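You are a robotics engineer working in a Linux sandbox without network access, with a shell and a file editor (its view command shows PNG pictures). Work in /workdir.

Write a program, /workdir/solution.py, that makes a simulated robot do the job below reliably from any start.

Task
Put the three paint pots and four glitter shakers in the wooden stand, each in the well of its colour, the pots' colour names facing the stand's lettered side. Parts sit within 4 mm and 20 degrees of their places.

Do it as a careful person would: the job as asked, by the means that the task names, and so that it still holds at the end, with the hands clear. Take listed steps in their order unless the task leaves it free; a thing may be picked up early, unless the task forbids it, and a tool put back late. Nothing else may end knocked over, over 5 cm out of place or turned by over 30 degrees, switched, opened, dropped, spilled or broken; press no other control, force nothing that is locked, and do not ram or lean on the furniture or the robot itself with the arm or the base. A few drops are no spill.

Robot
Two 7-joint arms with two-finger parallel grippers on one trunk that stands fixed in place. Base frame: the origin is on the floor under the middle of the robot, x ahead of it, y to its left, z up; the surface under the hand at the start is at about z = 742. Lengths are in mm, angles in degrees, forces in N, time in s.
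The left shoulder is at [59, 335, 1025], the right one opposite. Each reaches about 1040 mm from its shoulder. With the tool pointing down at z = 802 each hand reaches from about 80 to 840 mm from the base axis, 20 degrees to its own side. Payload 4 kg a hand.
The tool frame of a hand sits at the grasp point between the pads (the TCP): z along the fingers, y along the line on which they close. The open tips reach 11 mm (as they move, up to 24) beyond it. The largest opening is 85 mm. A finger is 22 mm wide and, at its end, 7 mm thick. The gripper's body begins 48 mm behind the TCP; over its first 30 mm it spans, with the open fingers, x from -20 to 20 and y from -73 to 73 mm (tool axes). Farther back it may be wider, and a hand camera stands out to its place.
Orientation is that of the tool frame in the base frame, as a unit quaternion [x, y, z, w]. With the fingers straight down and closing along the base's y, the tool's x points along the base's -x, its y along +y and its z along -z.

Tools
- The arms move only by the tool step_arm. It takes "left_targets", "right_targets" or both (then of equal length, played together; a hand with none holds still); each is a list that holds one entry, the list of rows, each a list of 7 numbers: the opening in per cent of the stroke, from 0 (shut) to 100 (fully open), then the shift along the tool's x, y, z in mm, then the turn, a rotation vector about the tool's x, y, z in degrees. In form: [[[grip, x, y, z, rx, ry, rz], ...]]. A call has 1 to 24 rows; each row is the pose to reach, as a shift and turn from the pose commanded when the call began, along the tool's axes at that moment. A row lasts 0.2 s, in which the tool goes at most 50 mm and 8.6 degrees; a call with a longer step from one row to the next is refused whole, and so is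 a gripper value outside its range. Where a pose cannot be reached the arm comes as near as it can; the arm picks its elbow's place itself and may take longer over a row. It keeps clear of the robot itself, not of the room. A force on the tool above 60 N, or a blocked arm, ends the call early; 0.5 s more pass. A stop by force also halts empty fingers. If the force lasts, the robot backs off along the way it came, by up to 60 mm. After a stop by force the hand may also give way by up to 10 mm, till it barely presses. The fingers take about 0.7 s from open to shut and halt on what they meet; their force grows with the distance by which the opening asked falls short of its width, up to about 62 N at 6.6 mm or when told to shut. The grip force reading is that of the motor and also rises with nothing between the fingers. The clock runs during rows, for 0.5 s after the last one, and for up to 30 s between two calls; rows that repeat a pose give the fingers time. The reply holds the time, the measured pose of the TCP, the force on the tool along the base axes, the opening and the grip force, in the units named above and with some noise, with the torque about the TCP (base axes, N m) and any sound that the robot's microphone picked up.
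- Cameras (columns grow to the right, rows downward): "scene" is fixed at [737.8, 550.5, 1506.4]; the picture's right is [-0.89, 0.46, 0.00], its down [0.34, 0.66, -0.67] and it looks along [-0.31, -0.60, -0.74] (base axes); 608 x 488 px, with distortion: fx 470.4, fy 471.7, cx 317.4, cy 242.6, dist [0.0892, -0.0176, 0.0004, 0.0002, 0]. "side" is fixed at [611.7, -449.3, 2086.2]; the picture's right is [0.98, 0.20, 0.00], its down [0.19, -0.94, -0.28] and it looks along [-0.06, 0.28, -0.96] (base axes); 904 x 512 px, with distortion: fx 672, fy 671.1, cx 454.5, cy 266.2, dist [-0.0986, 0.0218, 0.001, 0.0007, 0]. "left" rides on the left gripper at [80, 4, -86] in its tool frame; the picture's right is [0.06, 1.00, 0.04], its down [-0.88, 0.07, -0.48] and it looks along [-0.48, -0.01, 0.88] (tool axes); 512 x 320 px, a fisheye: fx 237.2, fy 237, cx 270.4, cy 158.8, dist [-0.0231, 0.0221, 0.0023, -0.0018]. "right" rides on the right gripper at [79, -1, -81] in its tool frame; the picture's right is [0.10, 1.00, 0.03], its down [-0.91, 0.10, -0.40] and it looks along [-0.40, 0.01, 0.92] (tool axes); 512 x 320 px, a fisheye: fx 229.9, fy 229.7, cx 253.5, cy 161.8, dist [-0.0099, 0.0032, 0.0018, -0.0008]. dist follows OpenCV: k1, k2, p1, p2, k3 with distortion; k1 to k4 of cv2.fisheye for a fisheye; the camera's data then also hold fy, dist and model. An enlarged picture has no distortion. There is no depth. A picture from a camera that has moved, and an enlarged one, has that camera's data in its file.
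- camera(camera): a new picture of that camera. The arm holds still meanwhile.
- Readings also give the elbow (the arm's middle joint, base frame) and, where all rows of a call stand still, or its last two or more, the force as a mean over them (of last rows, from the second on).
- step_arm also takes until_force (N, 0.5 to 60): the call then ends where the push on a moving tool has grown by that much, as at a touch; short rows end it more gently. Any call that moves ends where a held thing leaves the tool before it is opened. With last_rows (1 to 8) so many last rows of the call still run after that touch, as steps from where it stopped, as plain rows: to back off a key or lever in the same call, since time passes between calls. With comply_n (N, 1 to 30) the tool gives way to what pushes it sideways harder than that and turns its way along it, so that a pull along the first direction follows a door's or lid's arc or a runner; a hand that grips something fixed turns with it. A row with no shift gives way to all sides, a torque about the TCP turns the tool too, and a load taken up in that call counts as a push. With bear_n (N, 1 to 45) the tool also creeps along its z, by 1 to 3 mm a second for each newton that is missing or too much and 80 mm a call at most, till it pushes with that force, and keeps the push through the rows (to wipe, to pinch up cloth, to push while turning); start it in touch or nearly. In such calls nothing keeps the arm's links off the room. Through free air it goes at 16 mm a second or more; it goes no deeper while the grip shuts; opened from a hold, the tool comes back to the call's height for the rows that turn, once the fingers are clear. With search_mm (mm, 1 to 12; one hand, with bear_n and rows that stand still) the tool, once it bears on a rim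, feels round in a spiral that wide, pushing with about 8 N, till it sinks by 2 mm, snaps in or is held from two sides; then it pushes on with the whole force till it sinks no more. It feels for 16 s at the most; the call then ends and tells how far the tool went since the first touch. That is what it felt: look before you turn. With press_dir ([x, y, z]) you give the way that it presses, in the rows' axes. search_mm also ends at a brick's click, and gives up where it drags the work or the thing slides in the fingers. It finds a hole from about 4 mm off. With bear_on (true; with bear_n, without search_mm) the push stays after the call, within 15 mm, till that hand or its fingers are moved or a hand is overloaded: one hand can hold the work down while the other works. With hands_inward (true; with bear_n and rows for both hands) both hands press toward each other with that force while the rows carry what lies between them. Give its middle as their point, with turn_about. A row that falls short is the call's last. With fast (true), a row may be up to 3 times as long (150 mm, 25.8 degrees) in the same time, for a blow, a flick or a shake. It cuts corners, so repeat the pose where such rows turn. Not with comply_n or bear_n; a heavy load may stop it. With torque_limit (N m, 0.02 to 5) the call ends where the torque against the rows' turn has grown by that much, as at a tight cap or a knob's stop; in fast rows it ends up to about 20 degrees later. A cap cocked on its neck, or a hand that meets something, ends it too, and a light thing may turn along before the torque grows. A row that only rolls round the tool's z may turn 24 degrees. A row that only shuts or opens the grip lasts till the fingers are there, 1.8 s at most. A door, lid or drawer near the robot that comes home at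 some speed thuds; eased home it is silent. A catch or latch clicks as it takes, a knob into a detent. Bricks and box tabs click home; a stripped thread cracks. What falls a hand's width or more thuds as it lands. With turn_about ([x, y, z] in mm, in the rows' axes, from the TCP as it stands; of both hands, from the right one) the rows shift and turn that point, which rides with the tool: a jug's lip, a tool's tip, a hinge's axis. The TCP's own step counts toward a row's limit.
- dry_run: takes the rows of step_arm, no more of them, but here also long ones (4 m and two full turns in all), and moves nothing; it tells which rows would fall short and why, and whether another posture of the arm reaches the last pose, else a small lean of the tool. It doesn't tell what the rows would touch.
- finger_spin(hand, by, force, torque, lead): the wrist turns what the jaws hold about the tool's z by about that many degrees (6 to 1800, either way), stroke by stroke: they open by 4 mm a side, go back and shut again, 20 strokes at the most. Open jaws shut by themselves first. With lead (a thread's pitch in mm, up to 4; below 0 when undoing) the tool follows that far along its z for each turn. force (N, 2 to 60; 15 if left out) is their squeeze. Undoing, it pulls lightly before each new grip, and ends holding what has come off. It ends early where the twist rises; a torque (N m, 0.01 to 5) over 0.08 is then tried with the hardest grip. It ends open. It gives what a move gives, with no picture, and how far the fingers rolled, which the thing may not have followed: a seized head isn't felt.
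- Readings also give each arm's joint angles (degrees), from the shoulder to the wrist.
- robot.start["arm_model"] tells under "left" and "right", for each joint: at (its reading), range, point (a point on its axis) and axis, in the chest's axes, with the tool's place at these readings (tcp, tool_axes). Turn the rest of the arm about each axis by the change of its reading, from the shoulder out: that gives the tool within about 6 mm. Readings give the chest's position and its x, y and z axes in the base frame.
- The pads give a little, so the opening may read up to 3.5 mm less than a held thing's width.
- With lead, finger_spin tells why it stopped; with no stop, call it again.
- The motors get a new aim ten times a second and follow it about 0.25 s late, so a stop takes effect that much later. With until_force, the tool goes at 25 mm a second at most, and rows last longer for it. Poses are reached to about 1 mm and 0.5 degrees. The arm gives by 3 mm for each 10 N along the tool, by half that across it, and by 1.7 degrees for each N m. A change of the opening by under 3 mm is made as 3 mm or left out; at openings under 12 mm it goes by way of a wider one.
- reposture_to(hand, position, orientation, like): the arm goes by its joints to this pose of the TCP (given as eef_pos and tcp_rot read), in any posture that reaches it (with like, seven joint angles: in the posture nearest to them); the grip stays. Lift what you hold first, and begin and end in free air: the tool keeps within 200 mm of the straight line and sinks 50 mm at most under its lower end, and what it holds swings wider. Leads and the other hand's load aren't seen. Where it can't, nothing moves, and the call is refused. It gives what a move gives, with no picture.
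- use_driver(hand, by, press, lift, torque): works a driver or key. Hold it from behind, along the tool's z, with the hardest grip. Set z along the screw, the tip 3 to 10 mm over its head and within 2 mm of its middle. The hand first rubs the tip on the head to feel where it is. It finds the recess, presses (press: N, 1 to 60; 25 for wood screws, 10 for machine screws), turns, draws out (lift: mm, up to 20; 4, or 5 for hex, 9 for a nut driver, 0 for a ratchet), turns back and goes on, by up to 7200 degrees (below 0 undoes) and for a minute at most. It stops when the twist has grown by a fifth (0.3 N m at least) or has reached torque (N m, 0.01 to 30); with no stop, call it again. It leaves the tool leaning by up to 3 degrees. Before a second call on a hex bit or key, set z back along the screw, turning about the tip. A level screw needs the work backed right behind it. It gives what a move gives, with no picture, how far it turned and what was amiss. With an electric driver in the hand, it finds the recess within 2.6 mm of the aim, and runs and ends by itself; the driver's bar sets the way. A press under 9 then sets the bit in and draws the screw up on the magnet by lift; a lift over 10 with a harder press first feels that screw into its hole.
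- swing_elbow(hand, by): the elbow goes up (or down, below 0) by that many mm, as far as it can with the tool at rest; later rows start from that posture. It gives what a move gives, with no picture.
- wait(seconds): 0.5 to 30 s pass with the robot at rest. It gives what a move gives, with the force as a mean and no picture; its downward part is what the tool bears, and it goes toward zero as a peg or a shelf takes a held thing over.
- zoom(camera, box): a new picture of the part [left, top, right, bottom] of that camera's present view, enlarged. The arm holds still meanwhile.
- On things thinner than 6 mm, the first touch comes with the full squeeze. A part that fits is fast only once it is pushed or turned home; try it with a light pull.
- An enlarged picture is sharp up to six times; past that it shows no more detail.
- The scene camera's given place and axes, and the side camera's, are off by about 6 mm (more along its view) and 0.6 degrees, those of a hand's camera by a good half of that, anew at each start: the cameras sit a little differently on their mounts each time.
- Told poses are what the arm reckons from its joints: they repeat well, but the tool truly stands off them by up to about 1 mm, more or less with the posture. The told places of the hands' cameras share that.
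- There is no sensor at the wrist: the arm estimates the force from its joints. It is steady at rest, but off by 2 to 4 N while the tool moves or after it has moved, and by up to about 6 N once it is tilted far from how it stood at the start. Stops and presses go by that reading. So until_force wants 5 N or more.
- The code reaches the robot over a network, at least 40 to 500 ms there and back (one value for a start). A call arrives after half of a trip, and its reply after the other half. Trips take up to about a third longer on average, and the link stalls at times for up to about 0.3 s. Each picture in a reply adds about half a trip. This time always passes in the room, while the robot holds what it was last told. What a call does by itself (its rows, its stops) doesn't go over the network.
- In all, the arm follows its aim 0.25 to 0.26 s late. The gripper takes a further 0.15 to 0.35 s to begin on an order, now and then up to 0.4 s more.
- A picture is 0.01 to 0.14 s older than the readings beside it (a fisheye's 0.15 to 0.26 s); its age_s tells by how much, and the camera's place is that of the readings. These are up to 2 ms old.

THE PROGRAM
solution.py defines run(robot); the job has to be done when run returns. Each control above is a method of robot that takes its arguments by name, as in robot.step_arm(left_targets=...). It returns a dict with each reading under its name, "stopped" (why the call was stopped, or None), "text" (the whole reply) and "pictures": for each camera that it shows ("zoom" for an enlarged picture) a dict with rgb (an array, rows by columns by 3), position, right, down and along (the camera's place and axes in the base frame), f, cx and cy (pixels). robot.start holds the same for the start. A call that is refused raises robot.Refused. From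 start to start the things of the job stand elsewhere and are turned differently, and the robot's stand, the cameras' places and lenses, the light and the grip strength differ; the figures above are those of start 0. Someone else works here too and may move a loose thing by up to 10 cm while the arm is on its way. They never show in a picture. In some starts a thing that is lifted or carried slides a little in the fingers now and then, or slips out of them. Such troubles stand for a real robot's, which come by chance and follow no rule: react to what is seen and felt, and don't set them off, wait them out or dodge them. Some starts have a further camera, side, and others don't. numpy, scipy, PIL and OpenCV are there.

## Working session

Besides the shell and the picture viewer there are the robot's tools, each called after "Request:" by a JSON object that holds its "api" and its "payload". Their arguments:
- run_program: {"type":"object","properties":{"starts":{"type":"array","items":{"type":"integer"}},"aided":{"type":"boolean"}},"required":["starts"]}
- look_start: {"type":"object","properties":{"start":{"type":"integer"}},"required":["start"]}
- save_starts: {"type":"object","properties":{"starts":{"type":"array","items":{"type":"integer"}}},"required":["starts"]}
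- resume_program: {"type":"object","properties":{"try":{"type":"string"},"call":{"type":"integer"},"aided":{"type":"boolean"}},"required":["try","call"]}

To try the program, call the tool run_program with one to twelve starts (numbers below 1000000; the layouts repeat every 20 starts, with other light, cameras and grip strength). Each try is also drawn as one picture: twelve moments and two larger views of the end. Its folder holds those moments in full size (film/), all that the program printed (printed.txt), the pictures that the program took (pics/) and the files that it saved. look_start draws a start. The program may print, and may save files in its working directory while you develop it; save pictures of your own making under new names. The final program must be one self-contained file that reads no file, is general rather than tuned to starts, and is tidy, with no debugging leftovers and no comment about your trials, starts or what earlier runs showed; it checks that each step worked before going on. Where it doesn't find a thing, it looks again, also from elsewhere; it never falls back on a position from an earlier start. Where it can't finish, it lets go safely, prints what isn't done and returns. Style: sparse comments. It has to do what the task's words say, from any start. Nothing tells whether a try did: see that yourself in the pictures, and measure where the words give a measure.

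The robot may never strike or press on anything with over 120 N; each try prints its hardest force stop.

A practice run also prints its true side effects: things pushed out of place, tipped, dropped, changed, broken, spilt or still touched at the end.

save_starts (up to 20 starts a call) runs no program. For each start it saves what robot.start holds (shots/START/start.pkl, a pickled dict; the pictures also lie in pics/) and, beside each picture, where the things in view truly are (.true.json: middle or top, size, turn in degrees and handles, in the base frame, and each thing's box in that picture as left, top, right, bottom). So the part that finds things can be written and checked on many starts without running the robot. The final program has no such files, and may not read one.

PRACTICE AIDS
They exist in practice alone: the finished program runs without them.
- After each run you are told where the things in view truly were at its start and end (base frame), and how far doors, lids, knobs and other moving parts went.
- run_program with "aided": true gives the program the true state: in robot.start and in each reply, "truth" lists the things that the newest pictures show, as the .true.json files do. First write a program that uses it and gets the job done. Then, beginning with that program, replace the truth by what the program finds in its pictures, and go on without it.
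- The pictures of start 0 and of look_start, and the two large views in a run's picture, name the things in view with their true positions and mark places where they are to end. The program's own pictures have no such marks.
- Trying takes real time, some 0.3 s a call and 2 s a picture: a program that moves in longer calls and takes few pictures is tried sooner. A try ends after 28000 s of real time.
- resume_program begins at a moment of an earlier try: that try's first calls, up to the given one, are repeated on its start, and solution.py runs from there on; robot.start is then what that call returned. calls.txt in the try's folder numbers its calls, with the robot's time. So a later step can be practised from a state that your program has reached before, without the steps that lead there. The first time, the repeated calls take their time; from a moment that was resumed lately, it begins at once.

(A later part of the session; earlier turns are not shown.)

Request:
{"api": "run_program", "payload": {"starts": [320,322,323,325,329,332], "aided": true}}

```text
start 320: the program ran to its end; ended at 1597 s after 847 calls; force stops 0; side effects: none; picture: runs/014_start320/film.png
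truly, at the start (base frame, mm): paint stand middle [585.0, -131.0, 767.0], turned -86.0 degrees; pot of red paint middle [523.0, -378.0, 767.0], turned -89.0 degrees; pot of white paint middle [669.0, 170.0, 767.0], turned -4.0 degrees; pot of purple paint middle [566.0, 206.0, 767.0], turned -50.0 degrees; teal glitter shaker middle [460.0, -355.0, 781.0], turned -29.0 degrees; gold glitter shaker middle [642.0, 291.0, 781.0], turned -91.0 degrees; pink glitter shaker middle [516.0, 59.0, 781.0], turned 14.0 degrees; black glitter shaker middle [394.0, -225.0, 781.0], turned -136.0 degrees; wooden stirring stick middle [630.0, 73.0, 815.0], turned -6.0 degrees; pot lid middle [566.0, 206.0, 789.0], turned -50.0 degrees; brush jar middle [639.0, 61.0, 799.0], turned -14.0 degrees; pot lid middle [669.0, 170.0, 789.0], turned -4.0 degrees; bottle cap middle [613.0, -367.0, 859.0], turned -99.0 degrees; pot lid middle [523.0, -378.0, 789.0], turned -89.0 degrees; bottle cap middle [672.0, -320.0, 859.0], turned -43.0 degrees; bottle cap middle [616.0, -458.0, 859.0], turned -91.0 degrees
truly, at the end (base frame, mm): paint stand middle [585.0, -132.0, 767.0], turned -86.0 degrees; pot of red paint middle [553.0, -59.0, 775.0], turned -86.0 degrees; pot of white paint middle [558.0, -134.0, 775.0], turned -85.0 degrees; pot of purple paint middle [562.0, -209.0, 775.0], turned -86.0 degrees; teal glitter shaker middle [615.0, -46.0, 807.0], turned 152.0 degrees; gold glitter shaker middle [618.0, -102.0, 807.0], turned -91.0 degrees; pink glitter shaker middle [622.0, -157.0, 807.0], turned 65.0 degrees; black glitter shaker middle [625.0, -213.0, 807.0], turned -150.0 degrees; bottle cap middle [616.0, -458.0, 859.0], turned -91.0 degrees; bottle cap middle [613.0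, -367.0, 859.0], turned -99.0 degrees; mixing beaker middle [527.0, 434.0, 792.0], turned 88.0 degrees; bottle of yellow paint middle [616.0, -458.0, 803.0], turned -91.0 degrees; bottle cap middle [706.0, -433.0, 859.0], turned -82.0 degrees; bottle of orange paint middle [613.0, -367.0, 803.0], turned -99.0 degrees; bottle cap middle [672.0, -320.0, 859.0], turned -43.0 degrees; turntable plate middle [677.0, -617.0, 787.0], turned to -0.0 degrees (shut 0.0, open 360.0)
truly, parts that move: turntable plate turns from 0 (shut) to 360 (open) degrees: -0 at the start, -0 to -0 on the way, -0 at the end
Looking again: the pot slipped out
Looking again: the shaker slipped out
Looking again: the shaker slipped out

start 322: the program ran to its end; ended at 1984 s after 926 calls; force stops 0; side effects: none; picture: runs/014_start322/film.png
truly, at the start (base frame, mm): paint stand middle [593.0, 8.0, 767.0], turned -83.0 degrees; pot of red paint middle [716.0, 348.0, 767.0], turned 102.0 degrees; pot of white paint middle [362.0, -83.0, 767.0], turned 178.0 degrees; pot of purple paint middle [508.0, -274.0, 767.0], turned -152.0 degrees; gold glitter shaker middle [610.0, 478.0, 781.0], turned 160.0 degrees; teal glitter shaker middle [601.0, 284.0, 781.0], turned 91.0 degrees; pink glitter shaker middle [484.0, -12.0, 781.0], turned 93.0 degrees; black glitter shaker middle [549.0, -195.0, 781.0], turned 13.0 degrees; bottle cap middle [623.0, -210.0, 859.0], turned -96.0 degrees; bottle cap middle [652.0, -142.0, 859.0], turned -85.0 degrees; bottle cap middle [584.0, -298.0, 859.0], turned -41.0 degrees; pot lid middle [508.0, -274.0, 790.0], turned -152.0 degrees; bottle of orange paint middle [623.0, -210.0, 804.0], turned -96.0 degrees; bottle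 cap middle [698.0, -276.0, 859.0], turned -103.0 degrees; bottle of green paint middle [652.0, -142.0, 804.0], turned -85.0 degrees; bottle of yellow paint middle [584.0, -298.0, 804.0], turned -41.0 degrees
truly, at the end (base frame, mm): paint stand middle [593.0, 8.0, 767.0], turned -83.0 degrees; pot of red paint middle [557.0, 80.0, 775.0], turned -86.0 degrees; pot of white paint middle [565.0, 5.0, 775.0], turned -84.0 degrees; pot of purple paint middle [575.0, -69.0, 775.0], turned -87.0 degrees; gold glitter shaker middle [617.0, 96.0, 807.0], turned 159.0 degrees; teal glitter shaker middle [624.0, 39.0, 807.0], turned 81.0 degrees; pink glitter shaker middle [418.0, 41.0, 781.0], turned 90.0 degrees; black glitter shaker middle [531.0, -127.0, 759.0], turned 31.0 degrees; mixing beaker middle [438.0, 410.0, 792.0], turned 97.0 degrees; bottle cap middle [584.0, -298.0, 859.0], turned -41.0 degrees; turntable plate middle [658.0, -426.0, 791.0], turned to -0.0 degrees (shut 0.0, open 360.0); bottle of yellow paint middle [584.0, -298.0, 804.0], turned -41.0 degrees; used-up paint tub middle [639.0, -584.0, 757.0], turned 24.0 degrees; painting turntable middle [658.0, -426.0, 763.0], turned -41.0 degrees; bottle cap middle [698.0, -276.0, 859.0], turned -103.0 degrees; bottle cap middle [623.0, -210.0, 859.0], turned -96.0 degrees
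truly, parts that move: turntable plate turns from 0 (shut) to 360 (open) degrees: -0 at the start, -0 to -0 on the way, -0 at the end
Looking again: the pot slipped out
Looking again: the shaker slipped out
Looking again: the shaker slipped out
Looking again: the fingers did not close on the pot
Not done: the shaker for well 3 from the left of its row.
Not done: the shaker for well 4 from the left of its row.

start 323: the program ran to its end; ended at 1816 s after 945 calls; force stops 0; side effects: pot white/cap was dropped, not set down; glitter pink was dropped, not set down; glitter teal was dropped, not set down; picture: runs/014_start323/film.png
truly, at the start (base frame, mm): paint stand middle [564.0, -121.0, 769.0], turned -87.0 degrees; pot of red paint middle [354.0, -307.0, 769.0], turned -107.0 degrees; pot of white paint middle [371.0, -437.0, 769.0], turned -167.0 degrees; pot of purple paint middle [619.0, 363.0, 769.0], turned 11.0 degrees; gold glitter shaker middle [494.0, -307.0, 783.0], turned -42.0 degrees; teal glitter shaker middle [548.0, -489.0, 783.0], turned 53.0 degrees; pink glitter shaker middle [571.0, 218.0, 783.0], turned 53.0 degrees; black glitter shaker middle [718.0, 235.0, 783.0], turned -167.0 degrees; bottle cap middle [538.0, -410.0, 861.0], turned -38.0 degrees; bottle cap middle [622.0, -353.0, 861.0], turned -69.0 degrees; wooden stirring stick middle [548.0, 94.0, 819.0], turned 22.0 degrees; bottle of yellow paint middle [538.0, -410.0, 805.0], turned -38.0 degrees; brush jar middle [562.0, 88.0, 802.0], turned 14.0 degrees; bottle cap middle [650.0, -282.0, 861.0], turned -142.0 degrees; pot lid middle [371.0, -437.0, 791.0], turned -167.0 degrees; bottle of orange paint middle [622.0, -353.0, 805.0], turned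 -69.0 degrees
truly, at the end (base frame, mm): paint stand middle [564.0, -121.0, 769.0], turned -87.0 degrees; pot of red paint middle [532.0, -48.0, 777.0], turned -87.0 degrees; pot of white paint middle [411.0, -410.0, 774.0], turned -36.0 degrees; pot of purple paint middle [542.0, -197.0, 777.0], turned -83.0 degrees; gold glitter shaker middle [594.0, -36.0, 809.0], turned -43.0 degrees; teal glitter shaker middle [599.0, -90.0, 809.0], turned 46.0 degrees; pink glitter shaker middle [619.0, 182.0, 760.0], turned 54.0 degrees; black glitter shaker middle [605.0, -203.0, 809.0], turned -167.0 degrees; bottle cap middle [538.0, -410.0, 861.0], turned -38.0 degrees; bottle of yellow paint middle [538.0, -410.0, 805.0], turned -38.0 degrees; bottle cap middle [622.0, -353.0, 861.0], turned -69.0 degrees; pot lid middle [425.0, -392.0, 774.0], turned -36.0 degrees; turntable plate middle [600.0, -613.0, 793.0], turned to -0.0 degrees (shut 0.0, open 360.0); bottle cap middle [697.0, -383.0, 861.0], turned -70.0 degrees; bottle of orange paint middle [622.0, -353.0, 805.0], turned -69.0 degrees; bottle cap middle [650.0, -282.0, 861.0], turned -142.0 degrees
truly, parts that move: turntable plate turns from 0 (shut) to 360 (open) degrees: -0 at the start, -0 to -0 on the way, -0 at the end
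Looking again: the pot slipped out
Looking again: the shaker slipped out
Looking again: the shaker slipped out
Not done: the pot for well 2 from the left of its row.
Not done: the shaker for well 3 from the left of its row.

start 325: the program ran to its end; ended at 1639 s after 744 calls; force stops 0; side effects: none; picture: runs/014_start325/film.png
truly, at the start (base frame, mm): paint stand middle [631.0, 8.0, 762.0], turned -87.0 degrees; pot of red paint middle [766.0, 333.0, 762.0], turned 65.0 degrees; pot of white paint middle [523.0, -120.0, 762.0], turned 91.0 degrees; pot of purple paint middle [632.0, 378.0, 762.0], turned 22.0 degrees; gold glitter shaker middle [528.0, -225.0, 776.0], turned 74.0 degrees; teal glitter shaker middle [401.0, -130.0, 776.0], turned 108.0 degrees; pink glitter shaker middle [577.0, -321.0, 776.0], turned 150.0 degrees; black glitter shaker middle [738.0, 216.0, 776.0], turned 139.0 degrees; bottle cap middle [696.0, -296.0, 854.0], turned -53.0 degrees; bottle cap middle [687.0, -223.0, 854.0], turned -74.0 degrees; bottle of yellow paint middle [696.0, -296.0, 799.0], turned -53.0 degrees; bottle cap middle [648.0, -157.0, 854.0], turned -60.0 degrees; wooden stirring stick middle [613.0, 218.0, 809.0], turned -3.0 degrees; bottle of orange paint middle [687.0, -223.0, 799.0], turned -74.0 degrees; pot lid middle [523.0, -120.0, 785.0], turned 91.0 degrees; brush jar middle [622.0, 207.0, 793.0], turned -12.0 degrees
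truly, at the end (base frame, mm): paint stand middle [631.0, 8.0, 762.0], turned -87.0 degrees; pot of red paint middle [600.0, 81.0, 770.0], turned -82.0 degrees; pot of white paint middle [605.0, 6.0, 770.0], turned -85.0 degrees; pot of purple paint middle [609.0, -70.0, 770.0], turned -87.0 degrees; gold glitter shaker middle [662.0, 93.0, 802.0], turned 74.0 degrees; teal glitter shaker middle [665.0, 38.0, 802.0], turned -87.0 degrees; pink glitter shaker middle [668.0, -18.0, 802.0], turned 147.0 degrees; black glitter shaker middle [672.0, -74.0, 802.0], turned 133.0 degrees; bottle cap middle [696.0, -296.0, 854.0], turned -53.0 degrees; used-up paint tub middle [682.0, -600.0, 752.0], turned 24.0 degrees; turntable plate middle [745.0, -524.0, 782.0], turned to 0.0 degrees (shut 0.0, open 360.0); wooden stirring stick middle [613.0, 218.0, 809.0], turned -3.0 degrees; bottle cap middle [687.0, -223.0, 854.0], turned -74.0 degrees; bottle of yellow paint middle [696.0, -296.0, 799.0], turned -53.0 degrees; painting turntable middle [745.0, -524.0, 756.0], turned -35.0 degrees; sponge middle [754.0, 492.0, 754.0]
truly, parts that move: turntable plate turns from 0 (shut) to 360 (open) degrees: 0 at the start, 0 to 0 on the way, 0 at the end
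Looking again: the pot slipped out
Looking again: the shaker slipped out
Looking again: the shaker slipped out

start 329: the program ran to its end; ended at 1171 s after 662 calls; force stops 0; side effects: none; picture: runs/014_start329/film.png
truly, at the start (base frame, mm): paint stand middle [574.0, -32.0, 766.0], turned -80.0 degrees; pot of red paint middle [454.0, -102.0, 766.0], turned 32.0 degrees; pot of white paint middle [620.0, 268.0, 766.0], turned -122.0 degrees; pot of purple paint middle [453.0, -362.0, 766.0], turned -162.0 degrees; teal glitter shaker middle [361.0, -249.0, 780.0], turned 34.0 degrees; gold glitter shaker middle [657.0, 414.0, 780.0], turned 167.0 degrees; pink glitter shaker middle [447.0, -426.0, 780.0], turned -94.0 degrees; black glitter shaker middle [698.0, 287.0, 780.0], turned 41.0 degrees; bottle cap middle [525.0, -239.0, 858.0], turned -112.0 degrees; bottle cap middle [517.0, -314.0, 858.0], turned -45.0 degrees; bottle cap middle [652.0, -209.0, 858.0], turned -138.0 degrees; bottle of orange paint middle [525.0, -239.0, 802.0], turned -112.0 degrees; bottle of yellow paint middle [517.0, -314.0, 802.0], turned -45.0 degrees; pot lid middle [453.0, -362.0, 788.0], turned -162.0 degrees; bottle cap middle [666.0, -363.0, 858.0], turned -43.0 degrees; pot lid middle [454.0, -102.0, 788.0], turned 32.0 degrees
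truly, at the end (base frame, mm): paint stand middle [574.0, -32.0, 766.0], turned -80.0 degrees; pot of red paint middle [532.0, 37.0, 774.0], turned -80.0 degrees; pot of white paint middle [547.0, -38.0, 774.0], turned -77.0 degrees; pot of purple paint middle [560.0, -111.0, 774.0], turned -79.0 degrees; teal glitter shaker middle [594.0, 57.0, 806.0], turned -170.0 degrees; gold glitter shaker middle [604.0, 2.0, 806.0], turned 168.0 degrees; pink glitter shaker middle [613.0, -53.0, 806.0], turned -29.0 degrees; black glitter shaker middle [624.0, -109.0, 806.0], turned 84.0 degrees; mixing beaker middle [470.0, 498.0, 791.0], turned -118.0 degrees; bottle cap middle [517.0, -314.0, 858.0], turned -45.0 degrees; turntable plate middle [571.0, -492.0, 789.0], turned to -0.0 degrees (shut 0.0, open 360.0); bottle cap middle [666.0, -363.0, 858.0], turned -43.0 degrees; painting turntable middle [571.0, -492.0, 761.0], turned -55.0 degrees; bottle of yellow paint middle [517.0, -314.0, 802.0], turned -45.0 degrees; bottle cap middle [525.0, -239.0, 858.0], turned -112.0 degrees; used-up paint tub middle [539.0, -625.0, 756.0], turned 15.0 degrees
truly, parts that move: turntable plate turns from 0 (shut) to 360 (open) degrees: -0 at the start, -0 to -0 on the way, -0 at the end
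Looking again: the pot slipped out
Looking again: the shaker slipped out
Looking again: the shaker slipped out

start 332: the program ran to its end; ended at 1997 s after 984 calls; force stops 0; side effects: none; picture: runs/014_start332/film.png
truly, at the start (base frame, mm): paint stand middle [609.0, -122.0, 719.0], turned -86.0 degrees; pot of red paint middle [436.0, -384.0, 719.0], turned -170.0 degrees; pot of white paint middle [467.0, -117.0, 719.0], turned -6.0 degrees; pot of purple paint middle [691.0, 156.0, 719.0], turned 117.0 degrees; pink glitter shaker middle [611.0, 250.0, 732.0], turned 52.0 degrees; gold glitter shaker middle [439.0, -60.0, 732.0], turned -95.0 degrees; teal glitter shaker middle [464.0, -203.0, 732.0], turned -32.0 degrees; black glitter shaker middle [576.0, 151.0, 732.0], turned -147.0 degrees; bottle cap middle [588.0, -345.0, 805.0], turned -84.0 degrees; bottle cap middle [657.0, -272.0, 805.0], turned -99.0 degrees; bottle cap middle [575.0, -416.0, 805.0], turned -73.0 degrees; bottle cap middle [692.0, -365.0, 805.0], turned -120.0 degrees; bottle of orange paint middle [588.0, -345.0, 753.0], turned -84.0 degrees; bottle of green paint middle [657.0, -272.0, 753.0], turned -99.0 degrees; bottle of yellow paint middle [575.0, -416.0, 753.0], turned -73.0 degrees; pot lid middle [436.0, -384.0, 740.0], turned -170.0 degrees
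truly, at the end (base frame, mm): paint stand middle [609.0, -122.0, 719.0], turned -86.0 degrees; pot of red paint middle [579.0, -54.0, 727.0], turned -88.0 degrees; pot of white paint middle [583.0, -123.0, 727.0], turned -84.0 degrees; pot of purple paint middle [586.0, -193.0, 727.0], turned -85.0 degrees; pink glitter shaker middle [636.0, -43.0, 756.0], turned 44.0 degrees; gold glitter shaker middle [640.0, -94.0, 756.0], turned -95.0 degrees; teal glitter shaker middle [442.0, -159.0, 711.0], turned 91.0 degrees; black glitter shaker middle [646.0, -198.0, 756.0], turned 168.0 degrees; bottle cap middle [575.0, -416.0, 805.0], turned -73.0 degrees; bottle cap middle [588.0, -345.0, 805.0], turned -84.0 degrees; mixing beaker middle [411.0, -543.0, 742.0], turned -154.0 degrees; bottle of yellow paint middle [575.0, -416.0, 753.0], turned -73.0 degrees; bottle cap middle [692.0, -365.0, 805.0], turned -120.0 degrees; bottle of orange paint middle [588.0, -345.0, 753.0], turned -84.0 degrees; bottle cap middle [657.0, -272.0, 805.0], turned -99.0 degrees; turntable plate middle [681.0, -573.0, 740.0], turned to 0.0 degrees (shut 0.0, open 360.0)
truly, parts that move: turntable plate turns from 0 (shut) to 360 (open) degrees: 0 at the start, 0 to 0 on the way, 0 at the end
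Looking again: the pot slipped out
Looking again: the shaker slipped out
Looking again: the shaker slipped out
Not done: the shaker for well 3 from the left of its row.
```

```bash
cd /workdir/runs; for s in 320 322 323 325 329 332; do echo == $s; grep -E "EVENT (FALLEN|POSE|RIGHT|print|drop)|^END" 014_start$s/log.txt | sed -e "s/EVENT //; s/{'name': '[a-z ]*', 'centre'//; s/'size': \[[^]]*\], //; s/, 'foot_top_z.*//; s/  */ /g; s/\.[0-9] / /g" | cut -c1-110 | awk '{k=$1 $2; if ($1=="FALLEN"||$NF=="-inf") {if (c[k]++<2) print} else print}'; done
```

```text
== 320
drop 2 10
print Looking again: the pot slipped out
FALLEN 2 [611 91. 775.6] 87.53 -59.92 : [597.0, 116.0, 772.0], 'yaw': 25.0, 'tilt': 90
drop 3 14
print Looking again: the shaker slipped out
FALLEN 2 [608 90 774.1] 82.67 -64.59 : [597.0, 116.0, 772.0], 'yaw': 25.0, 'tilt': 90
FALLEN 3 [ 434. -234 757.5] 92.94 -174.62 : [473.0, -230.0, 758.0], 'yaw': -85.0, 'tilt': 90
drop 6 12
print Looking again: the shaker slipped out
FALLEN 3 [ 445 -370 758.5] 89.81 -173.56 : [485.0, -365.0, 758.0], 'yaw': -84.0, 'tilt': 90
FALLEN 6 [ 458 -135 757.7] 92.04 99.00 : [465.0, -173.0, 758.0], 'yaw': -170.0, 'tilt': 90
RIGHT 2 left [597 114 784 300. 28.1] [ 472. -283 783 270. 25. ] 11.88 -66.45
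POSE 200 [-1 2 0. ] 0.68 [595 116 772.8] [597.0, 116.0, 772.0]
POSE 201 [-0 5 0. ] 0.69 [597 118 772.8] [597.0, 116.0, 772.0]
FALLEN 6 [ 458 -135 756.9] 94.17 98.49 : [465.0, -173.0, 758.0], 'yaw': -170.0, 'tilt': 90
RIGHT 2 right [ 472 -303 781 93. 41.7] [452 -61 782 111. -45. ] 29.50 -28.63
POSE 240 [-0 0 0. ] 0.81 [ 471 -289. 772. ] [472.0, -286.0, 772.0]
POSE 241 [1 1 0. ] 0.67 [ 473 -287 772. ] [472.0, -286.0, 772.0]
RIGHT 3 right [ 453 -369 774 189. -24.4] [ 398 -241 811. 105. 65. ] 29.50 -55.77
POSE 289 [-0 -0 0. ] 0.87 [ 483 -366 757.9] [485.0, -365.0, 758.0]
POSE 290 [ 0 -0 0. ] 0.92 [ 484 -366 757.9] [485.0, -365.0, 758.0]
RIGHT 6 right [ 460 -151 768 99. -57.4] [ 472 -325 802 105. 35. ] 4.89 -38.35
POSE 337 [0 0 0. ] 0.56 [ 464 -173 759.1] [465.0, -173.0, 758.0]
POSE 338 [1. 0 0. ] 0.68 [ 465. -173 759.1] [465.0, -173.0, 758.0]
END 1596.50 1915.73 [(0, 'pot of red paint'), (1, 'pot of white paint'), (2, 'pot of purple paint'), (3, 'teal
== 322
drop 1 13
print Looking again: the pot slipped out
FALLEN 1 [402 -88 795. ] 59.74 -99.03 : [407.0, -60.0, 767.0], 'yaw': -159.0, 'tilt': 0
drop 5 14
print Looking again: the shaker slipped out
FALLEN 1 [426 -39 797.1] 59.48 46.25 : [406.0, -60.0, 767.0], 'yaw': -159.0, 'tilt': 0
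FALLEN 5 [437 -20 758.3] 91.25 118.43 : [456.0, -54.0, 758.0], 'yaw': 29.0, 'tilt': 90
drop 6 13
print Looking again: the shaker slipped out
FALLEN 5 [437 -20 758.9] 91.25 118.36 : [456.0, -54.0, 758.0], 'yaw': 29.0, 'tilt': 90
FALLEN 6 [511 -93 756.3] 94.62 120.91 : [531.0, -127.0, 759.0], 'yaw': 31.0, 'tilt': 90
RIGHT 1 left [ 417. -65 764 0. -131.5] [ 443 -178. 763 0. -145. ] 0.00 -inf
RIGHT 5 left [466 -47 770 0. -52.4] [ 442 72. 774 0. -145. ] 0.00 -inf
RIGHT 6 left [ 540 -120 771 0. -46.1] [ 444 74. 774 0. -145. ] 0.00 -inf
FALLEN 6 [511 -94 759.5] 90.91 121.17 : [531.0, -127.0, 759.0], 'yaw': 31.0, 'tilt': 90
RIGHT 1 left [418 -39 803 243. 22.7] [428 65 795 243. -35. ] 29.50 -24.56
POSE 230 [-1 -0 0. ] 0.93 [408 -55 782.8] [406.0, -60.0, 767.0]
POSE 231 [7. 3 0. ] 0.51 [416 -52 782.8] [406.0, -60.0, 767.0]
print Looking again: the fingers did not close on the pot
RIGHT 1 right [417 -52 801. 246. 15.4] [486. 188 785 270. -35. ] 29.50 -12.03
POSE 270 [-0 -0 0. ] 0.95 [413 -60 785.1] [412.0, -65.0, 767.0]
POSE 271 [ 5 -0 0. ] 0.65 [419 -60. 785.1] [412.0, -65.0, 767.0]
RIGHT 1 left [500 244. 803 201. 14.3] [429 70. 785 234. -35. ] 21.09 -12.32
POSE 310 [ 0 -1 0. ] 0.88 [494 240 787.7] [487.0, 240.0, 767.0]
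POSE 311 [ 0. -1 0. ] 0.81 [493 240 787.7] [487.0, 240.0, 767.0]
RIGHT 1 left [470 123 799 45. -30.3] [490 196 786 45. 25. ] 18.09 -13.59
POSE 350 [-0 0 0. ] 0.90 [462 116 785.4] [459.0, 112.0, 767.0]
POSE 351 [0 1. 0. ] 0.75 [463 117. 785.4] [459.0, 112.0, 767.0]
RIGHT 1 left [478 184 782 48. 44.6] [370 -77 783 48. -45. ] 29.50 -31.00
POSE 390 [-1 -2 0. ] 1.01 [487 192 773.4] [489.0, 196.0, 772.0]
POSE 391 [-1 3 0. ] 0.67 [487 198 773.4] [489.0, 196.0, 772.0]
RIGHT 5 right [451 -34 771 297. 44. ] [423 28 801 297. -45. ] 29.50 -29.70
POSE 439 [0 0. 0. ] 0.96 [461 -52. 758.8] [461.0, -52.0, 759.0]
POSE 440 [0 0 0. ] 0.74 [460 -51 758.8] [461.0, -52.0, 759.0]
print Not done: the shaker for well 3 from the left of its row.
print Not done: the shaker for well 4 from the left of its row.
END 1984.30 2299.11 [(0, 'pot of red paint'), (1, 'pot of white paint'), (2, 'pot of purple paint'), (3, 'gold
== 323
drop 1 7
print Looking again: the pot slipped out
FALLEN 1 [ 451. -449. 774.5] 88.17 -8.04 : [424.0, -444.0, 774.0], 'yaw': -100.0, 'tilt': 90
drop 4 10
print Looking again: the shaker slipped out
FALLEN 1 [ 450 -448 774.6] 88.51 -7.98 : [424.0, -444.0, 774.0], 'yaw': -100.0, 'tilt': 90
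drop 5 11
print Looking again: the shaker slipped out
FALLEN 5 [650 158. 761.1] 89.39 -36.48 : [619.0, 182.0, 760.0], 'yaw': 54.0, 'tilt': 90
RIGHT 1 right [ 428 -445 787 174. -7.9] [ 408 -184. 787 180. -5. ] 29.50 -58.64
POSE 196 [-0. 0 0. ] 1.01 [ 425 -445 774. ] [424.0, -444.0, 774.0]
POSE 197 [-0 0 0. ] 0.97 [ 424 -445. 774. ] [424.0, -444.0, 774.0]
FALLEN 5 [650 157 761.3] 88.82 -36.36 : [619.0, 182.0, 760.0], 'yaw': 54.0, 'tilt': 90
RIGHT 1 right [ 412 -182 785 177. 21.2] [ 404. -172 780 90. -65. ] 29.50 -34.42
POSE 237 [-0 -0 0. ] 0.95 [ 401 -182 773.5] [401.0, -182.0, 774.0]
POSE 238 [-0 0 0. ] 0.83 [ 401 -182 773.5] [401.0, -182.0, 774.0]
RIGHT 1 right [ 393 -175 802 306. 21.9] [ 407 -188 787 306. -25. ] 29.50 -9.95
POSE 278 [ 2 -0 0. ] 0.84 [ 401 -182 786.8] [403.0, -186.0, 769.0]
POSE 279 [1 8 0. ] 0.46 [ 400. -173 786.8] [403.0, -186.0, 769.0]
RIGHT 1 right [ 417. -209 783 126. 42.6] [ 428 -100 784 126. -45. ] 13.29 -30.05
POSE 319 [-0. 0 0. ] 0.99 [ 408 -197 773.5] [408.0, -197.0, 774.0]
POSE 320 [-0 1 0. ] 0.77 [ 408 -196 773.5] [408.0, -197.0, 774.0]
RIGHT 1 right [ 451 -109 798 357. -25.7] [ 404. -176 786. 270. 35. ] 27.70 -17.99
POSE 360 [0 0 0. ] 0.90 [ 442 -108 784.4] [435.0, -109.0, 769.0]
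POSE 361 [ 0 -0 0. ] 0.79 [ 441 -109 784.4] [435.0, -109.0, 769.0]
RIGHT 1 right [ 404. -184 783 273. -42.8] [ 403 -174 784 273. 45. ] 29.50 -30.35
POSE 401 [ 0 -0 0. ] 0.96 [ 404. -170 773.8] [403.0, -173.0, 774.0]
POSE 402 [ 0 -0 0. ] 1.00 [ 403 -170 773.8] [403.0, -173.0, 774.0]
RIGHT 1 right [ 415 -170 799 228. 29.8] [ 420 -392 787 234. -25. ] 29.50 -12.92
POSE 441 [ 2 -1 0. ] 0.89 [ 410 -180 785.6] [404.0, -184.0, 773.0]
POSE 442 [ 3 -2 0. ] 0.54 [ 412 -181 785.6] [404.0, -184.0, 773.0]
print Not done: the pot for well 2 from the left of its row.
print Not done: the shaker for well 3 from the left of its row.
END 1815.60 2128.93 [(0, 'pot of red paint'), (1, 'pot of white paint'), (2, 'pot of purple paint'), (3, 'gold
== 325
drop 2 9
print Looking again: the pot slipped out
FALLEN 2 [542. 328 767.8] 86.50 -152.99 : [565.0, 343.0, 767.0], 'yaw': -61.0, 'tilt': 90
drop 4 12
print Looking again: the shaker slipped out
FALLEN 2 [541 328 768.3] 85.60 -153.18 : [565.0, 343.0, 767.0], 'yaw': -61.0, 'tilt': 90
FALLEN 4 [ 334 -113 754. ] 89.44 -169.56 : [373.0, -105.0, 753.0], 'yaw': 101.0, 'tilt': 90
drop 5 8
print Looking again: the shaker slipped out
FALLEN 4 [ 334 -113 753.1] 91.44 -169.44 : [373.0, -105.0, 753.0], 'yaw': 101.0, 'tilt': 90
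FALLEN 5 [ 558 -218 752.5] 92.98 100.90 : [566.0, -253.0, 754.0], 'yaw': -169.0, 'tilt': 90
RIGHT 2 left [554 334 777 30. 31. ] [ 464 -178 775 63. -55. ] 29.50 -29.07
POSE 193 [-1 1 0. ] 0.78 [564. 342. 766.] [565.0, 343.0, 767.0]
POSE 194 [3 3 0. ] 0.54 [568 343 766. ] [565.0, 343.0, 767.0]
FALLEN 5 [ 558 -217 753.3] 91.72 100.74 : [566.0, -253.0, 754.0], 'yaw': -169.0, 'tilt': 90
RIGHT 4 right [ 372 -106. 769 9. 25.7] [ 508. -112 774 120. -65. ] 29.50 -52.72
POSE 243 [0 0 0. ] 0.74 [ 372 -105 753.1] [373.0, -105.0, 753.0]
POSE 244 [-1 5. 0. ] 0.47 [ 371 -101 753.1] [373.0, -105.0, 753.0]
RIGHT 5 right [ 561 -238 768 282. 37.6] [ 547. -244 793. 282. -55. ] 5.29 -36.84
POSE 291 [1. 0 0. ] 1.03 [ 566 -256 754.5] [566.0, -253.0, 754.0]
POSE 292 [ 1 -1 0. ] 0.69 [ 566 -257 754.5] [566.0, -253.0, 754.0]
END 1638.50 1877.30 [(0, 'pot of red paint'), (1, 'pot of white paint'), (2, 'pot of purple paint'), (3, 'gold
== 329
drop 0 14
print Looking again: the pot slipped out
drop 3 12
print Looking again: the shaker slipped out
FALLEN 3 [ 350. -104 758.2] 91.18 132.98 : [376.0, -133.0, 757.0], 'yaw': 42.0, 'tilt': 90
drop 5 13
print Looking again: the shaker slipped out
FALLEN 3 [ 349 -104 758.2] 90.55 132.88 : [376.0, -133.0, 757.0], 'yaw': 42.0, 'tilt': 90
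FALLEN 5 [ 373 -473 756.1] 91.65 -141.32 : [404.0, -450.0, 757.0], 'yaw': -51.0, 'tilt': 90
RIGHT 3 right [ 366 -121 774 312. 25.6] [ 413 -108 795 105. -65. ] 29.50 -36.50
POSE 206 [-0 -0. 0. ] 0.97 [ 376 -133 758.6] [376.0, -133.0, 757.0]
POSE 207 [-0 0 0. ] 0.83 [ 376 -132 758.6] [376.0, -133.0, 757.0]
FALLEN 5 [ 373 -473 756.5] 91.16 -141.00 : [404.0, -450.0, 757.0], 'yaw': -51.0, 'tilt': 90
RIGHT 5 right [ 391 -458 772 39. 26.2] [ 413 -108 795 105. -65. ] 29.50 -36.46
POSE 254 [0 0 0. ] 0.91 [ 404 -448 757.2] [404.0, -450.0, 757.0]
POSE 255 [0 1. 0. ] 0.92 [ 404 -448 757.2] [404.0, -450.0, 757.0]
END 1171.10 1319.02 [(0, 'pot of red paint'), (1, 'pot of white paint'), (2, 'pot of purple paint'), (3, 'teal
== 332
drop 0 13
print Looking again: the pot slipped out
FALLEN 0 [ 542 -273. 723.8] 86.57 19.33 : [517.0, -282.0, 724.0], 'yaw': -71.0, 'tilt': 90
drop 3 7
print Looking again: the shaker slipped out
FALLEN 0 [ 543 -271 725.1] 83.07 20.97 : [517.0, -282.0, 724.0], 'yaw': -71.0, 'tilt': 90
FALLEN 3 [694 287 711.3] 88.95 21.65 : [661.0, 273.0, 711.0], 'yaw': 112.0, 'tilt': 90
drop 5 7
print Looking again: the shaker slipped out
FALLEN 3 [694 287 710.7] 90.49 21.60 : [661.0, 273.0, 711.0], 'yaw': 112.0, 'tilt': 90
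FALLEN 5 [ 375. -198 708.1] 92.37 177.31 : [410.0, -200.0, 711.0], 'yaw': -92.0, 'tilt': 90
RIGHT 0 right [ 519. -281 735 198. -18.6] [441 -98. 738 180. -15. ] 12.50 -62.57
POSE 197 [ 1 -0 0. ] 0.64 [ 519 -281 721.7] [517.0, -282.0, 724.0]
POSE 198 [-1. -1 0. ] 0.73 [ 517 -282 721.7] [517.0, -282.0, 724.0]
FALLEN 5 [ 375 -198 707.6] 95.06 177.95 : [410.0, -200.0, 711.0], 'yaw': -92.0, 'tilt': 90
RIGHT 0 right [449 -93 735 177. 19.4] [436 -85 728 105. -65. ] 29.50 -33.42
POSE 237 [-0 -0 0. ] 0.81 [438 -94 721.7] [440.0, -94.0, 724.0]
POSE 238 [ 0 -0 0. ] 0.75 [439 -94 721.7] [440.0, -94.0, 724.0]
RIGHT 3 left [663 275. 728 204. -5.5] [446 -98. 728 180. -5. ] 23.27 -58.62
POSE 285 [-0 -0 0. ] 1.00 [657 272 710.6] [661.0, 273.0, 711.0]
POSE 286 [-0 -0 0. ] 0.96 [657 272 710.6] [661.0, 273.0, 711.0]
RIGHT 3 left [472 -96 724 3. -29.4] [573 203 759 24. 65. ] 29.50 -55.23
POSE 326 [0 0 0. ] 1.00 [441 -96 710.8] [443.0, -97.0, 711.0]
POSE 327 [1 0 0. ] 1.00 [442 -96 710.8] [443.0, -97.0, 711.0]
RIGHT 5 left [ 406 -200 727 357. -1.2] [ 446 -158. 728 180. -5. ] 29.50 -59.01
POSE 374 [0 0 0. ] 1.01 [ 414 -200 710.4] [410.0, -200.0, 711.0]
POSE 375 [ 0 -0 0. ] 0.95 [ 414 -200 710.4] [410.0, -200.0, 711.0]
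RIGHT 5 left [ 449 -158 728 180. -1.9] [ 446 -130. 728 180. -5. ] 29.50 -57.90
POSE 415 [-0 0 0. ] 1.02 [ 442. -158 710.8] [445.0, -159.0, 711.0]
POSE 416 [-0 -0 0. ] 0.96 [ 442 -159. 710.8] [445.0, -159.0, 711.0]
RIGHT 5 left [ 447. -130 727 180. -2.3] [ 446 -158. 728 180. -5. ] 29.50 -58.03
POSE 456 [-1 0 0. ] 1.03 [ 438 -130 710.3] [442.0, -131.0, 711.0]
POSE 457 [-0 -0 0. ] 0.95 [ 439 -130 710.3] [442.0, -131.0, 711.0]
print Not done: the shaker for well 3 from the left of its row.
END 1997.20 2356.77 [(0, 'pot of red paint'), (1, 'pot of white paint'), (2, 'pot of purple paint'), (3, 'pink
```

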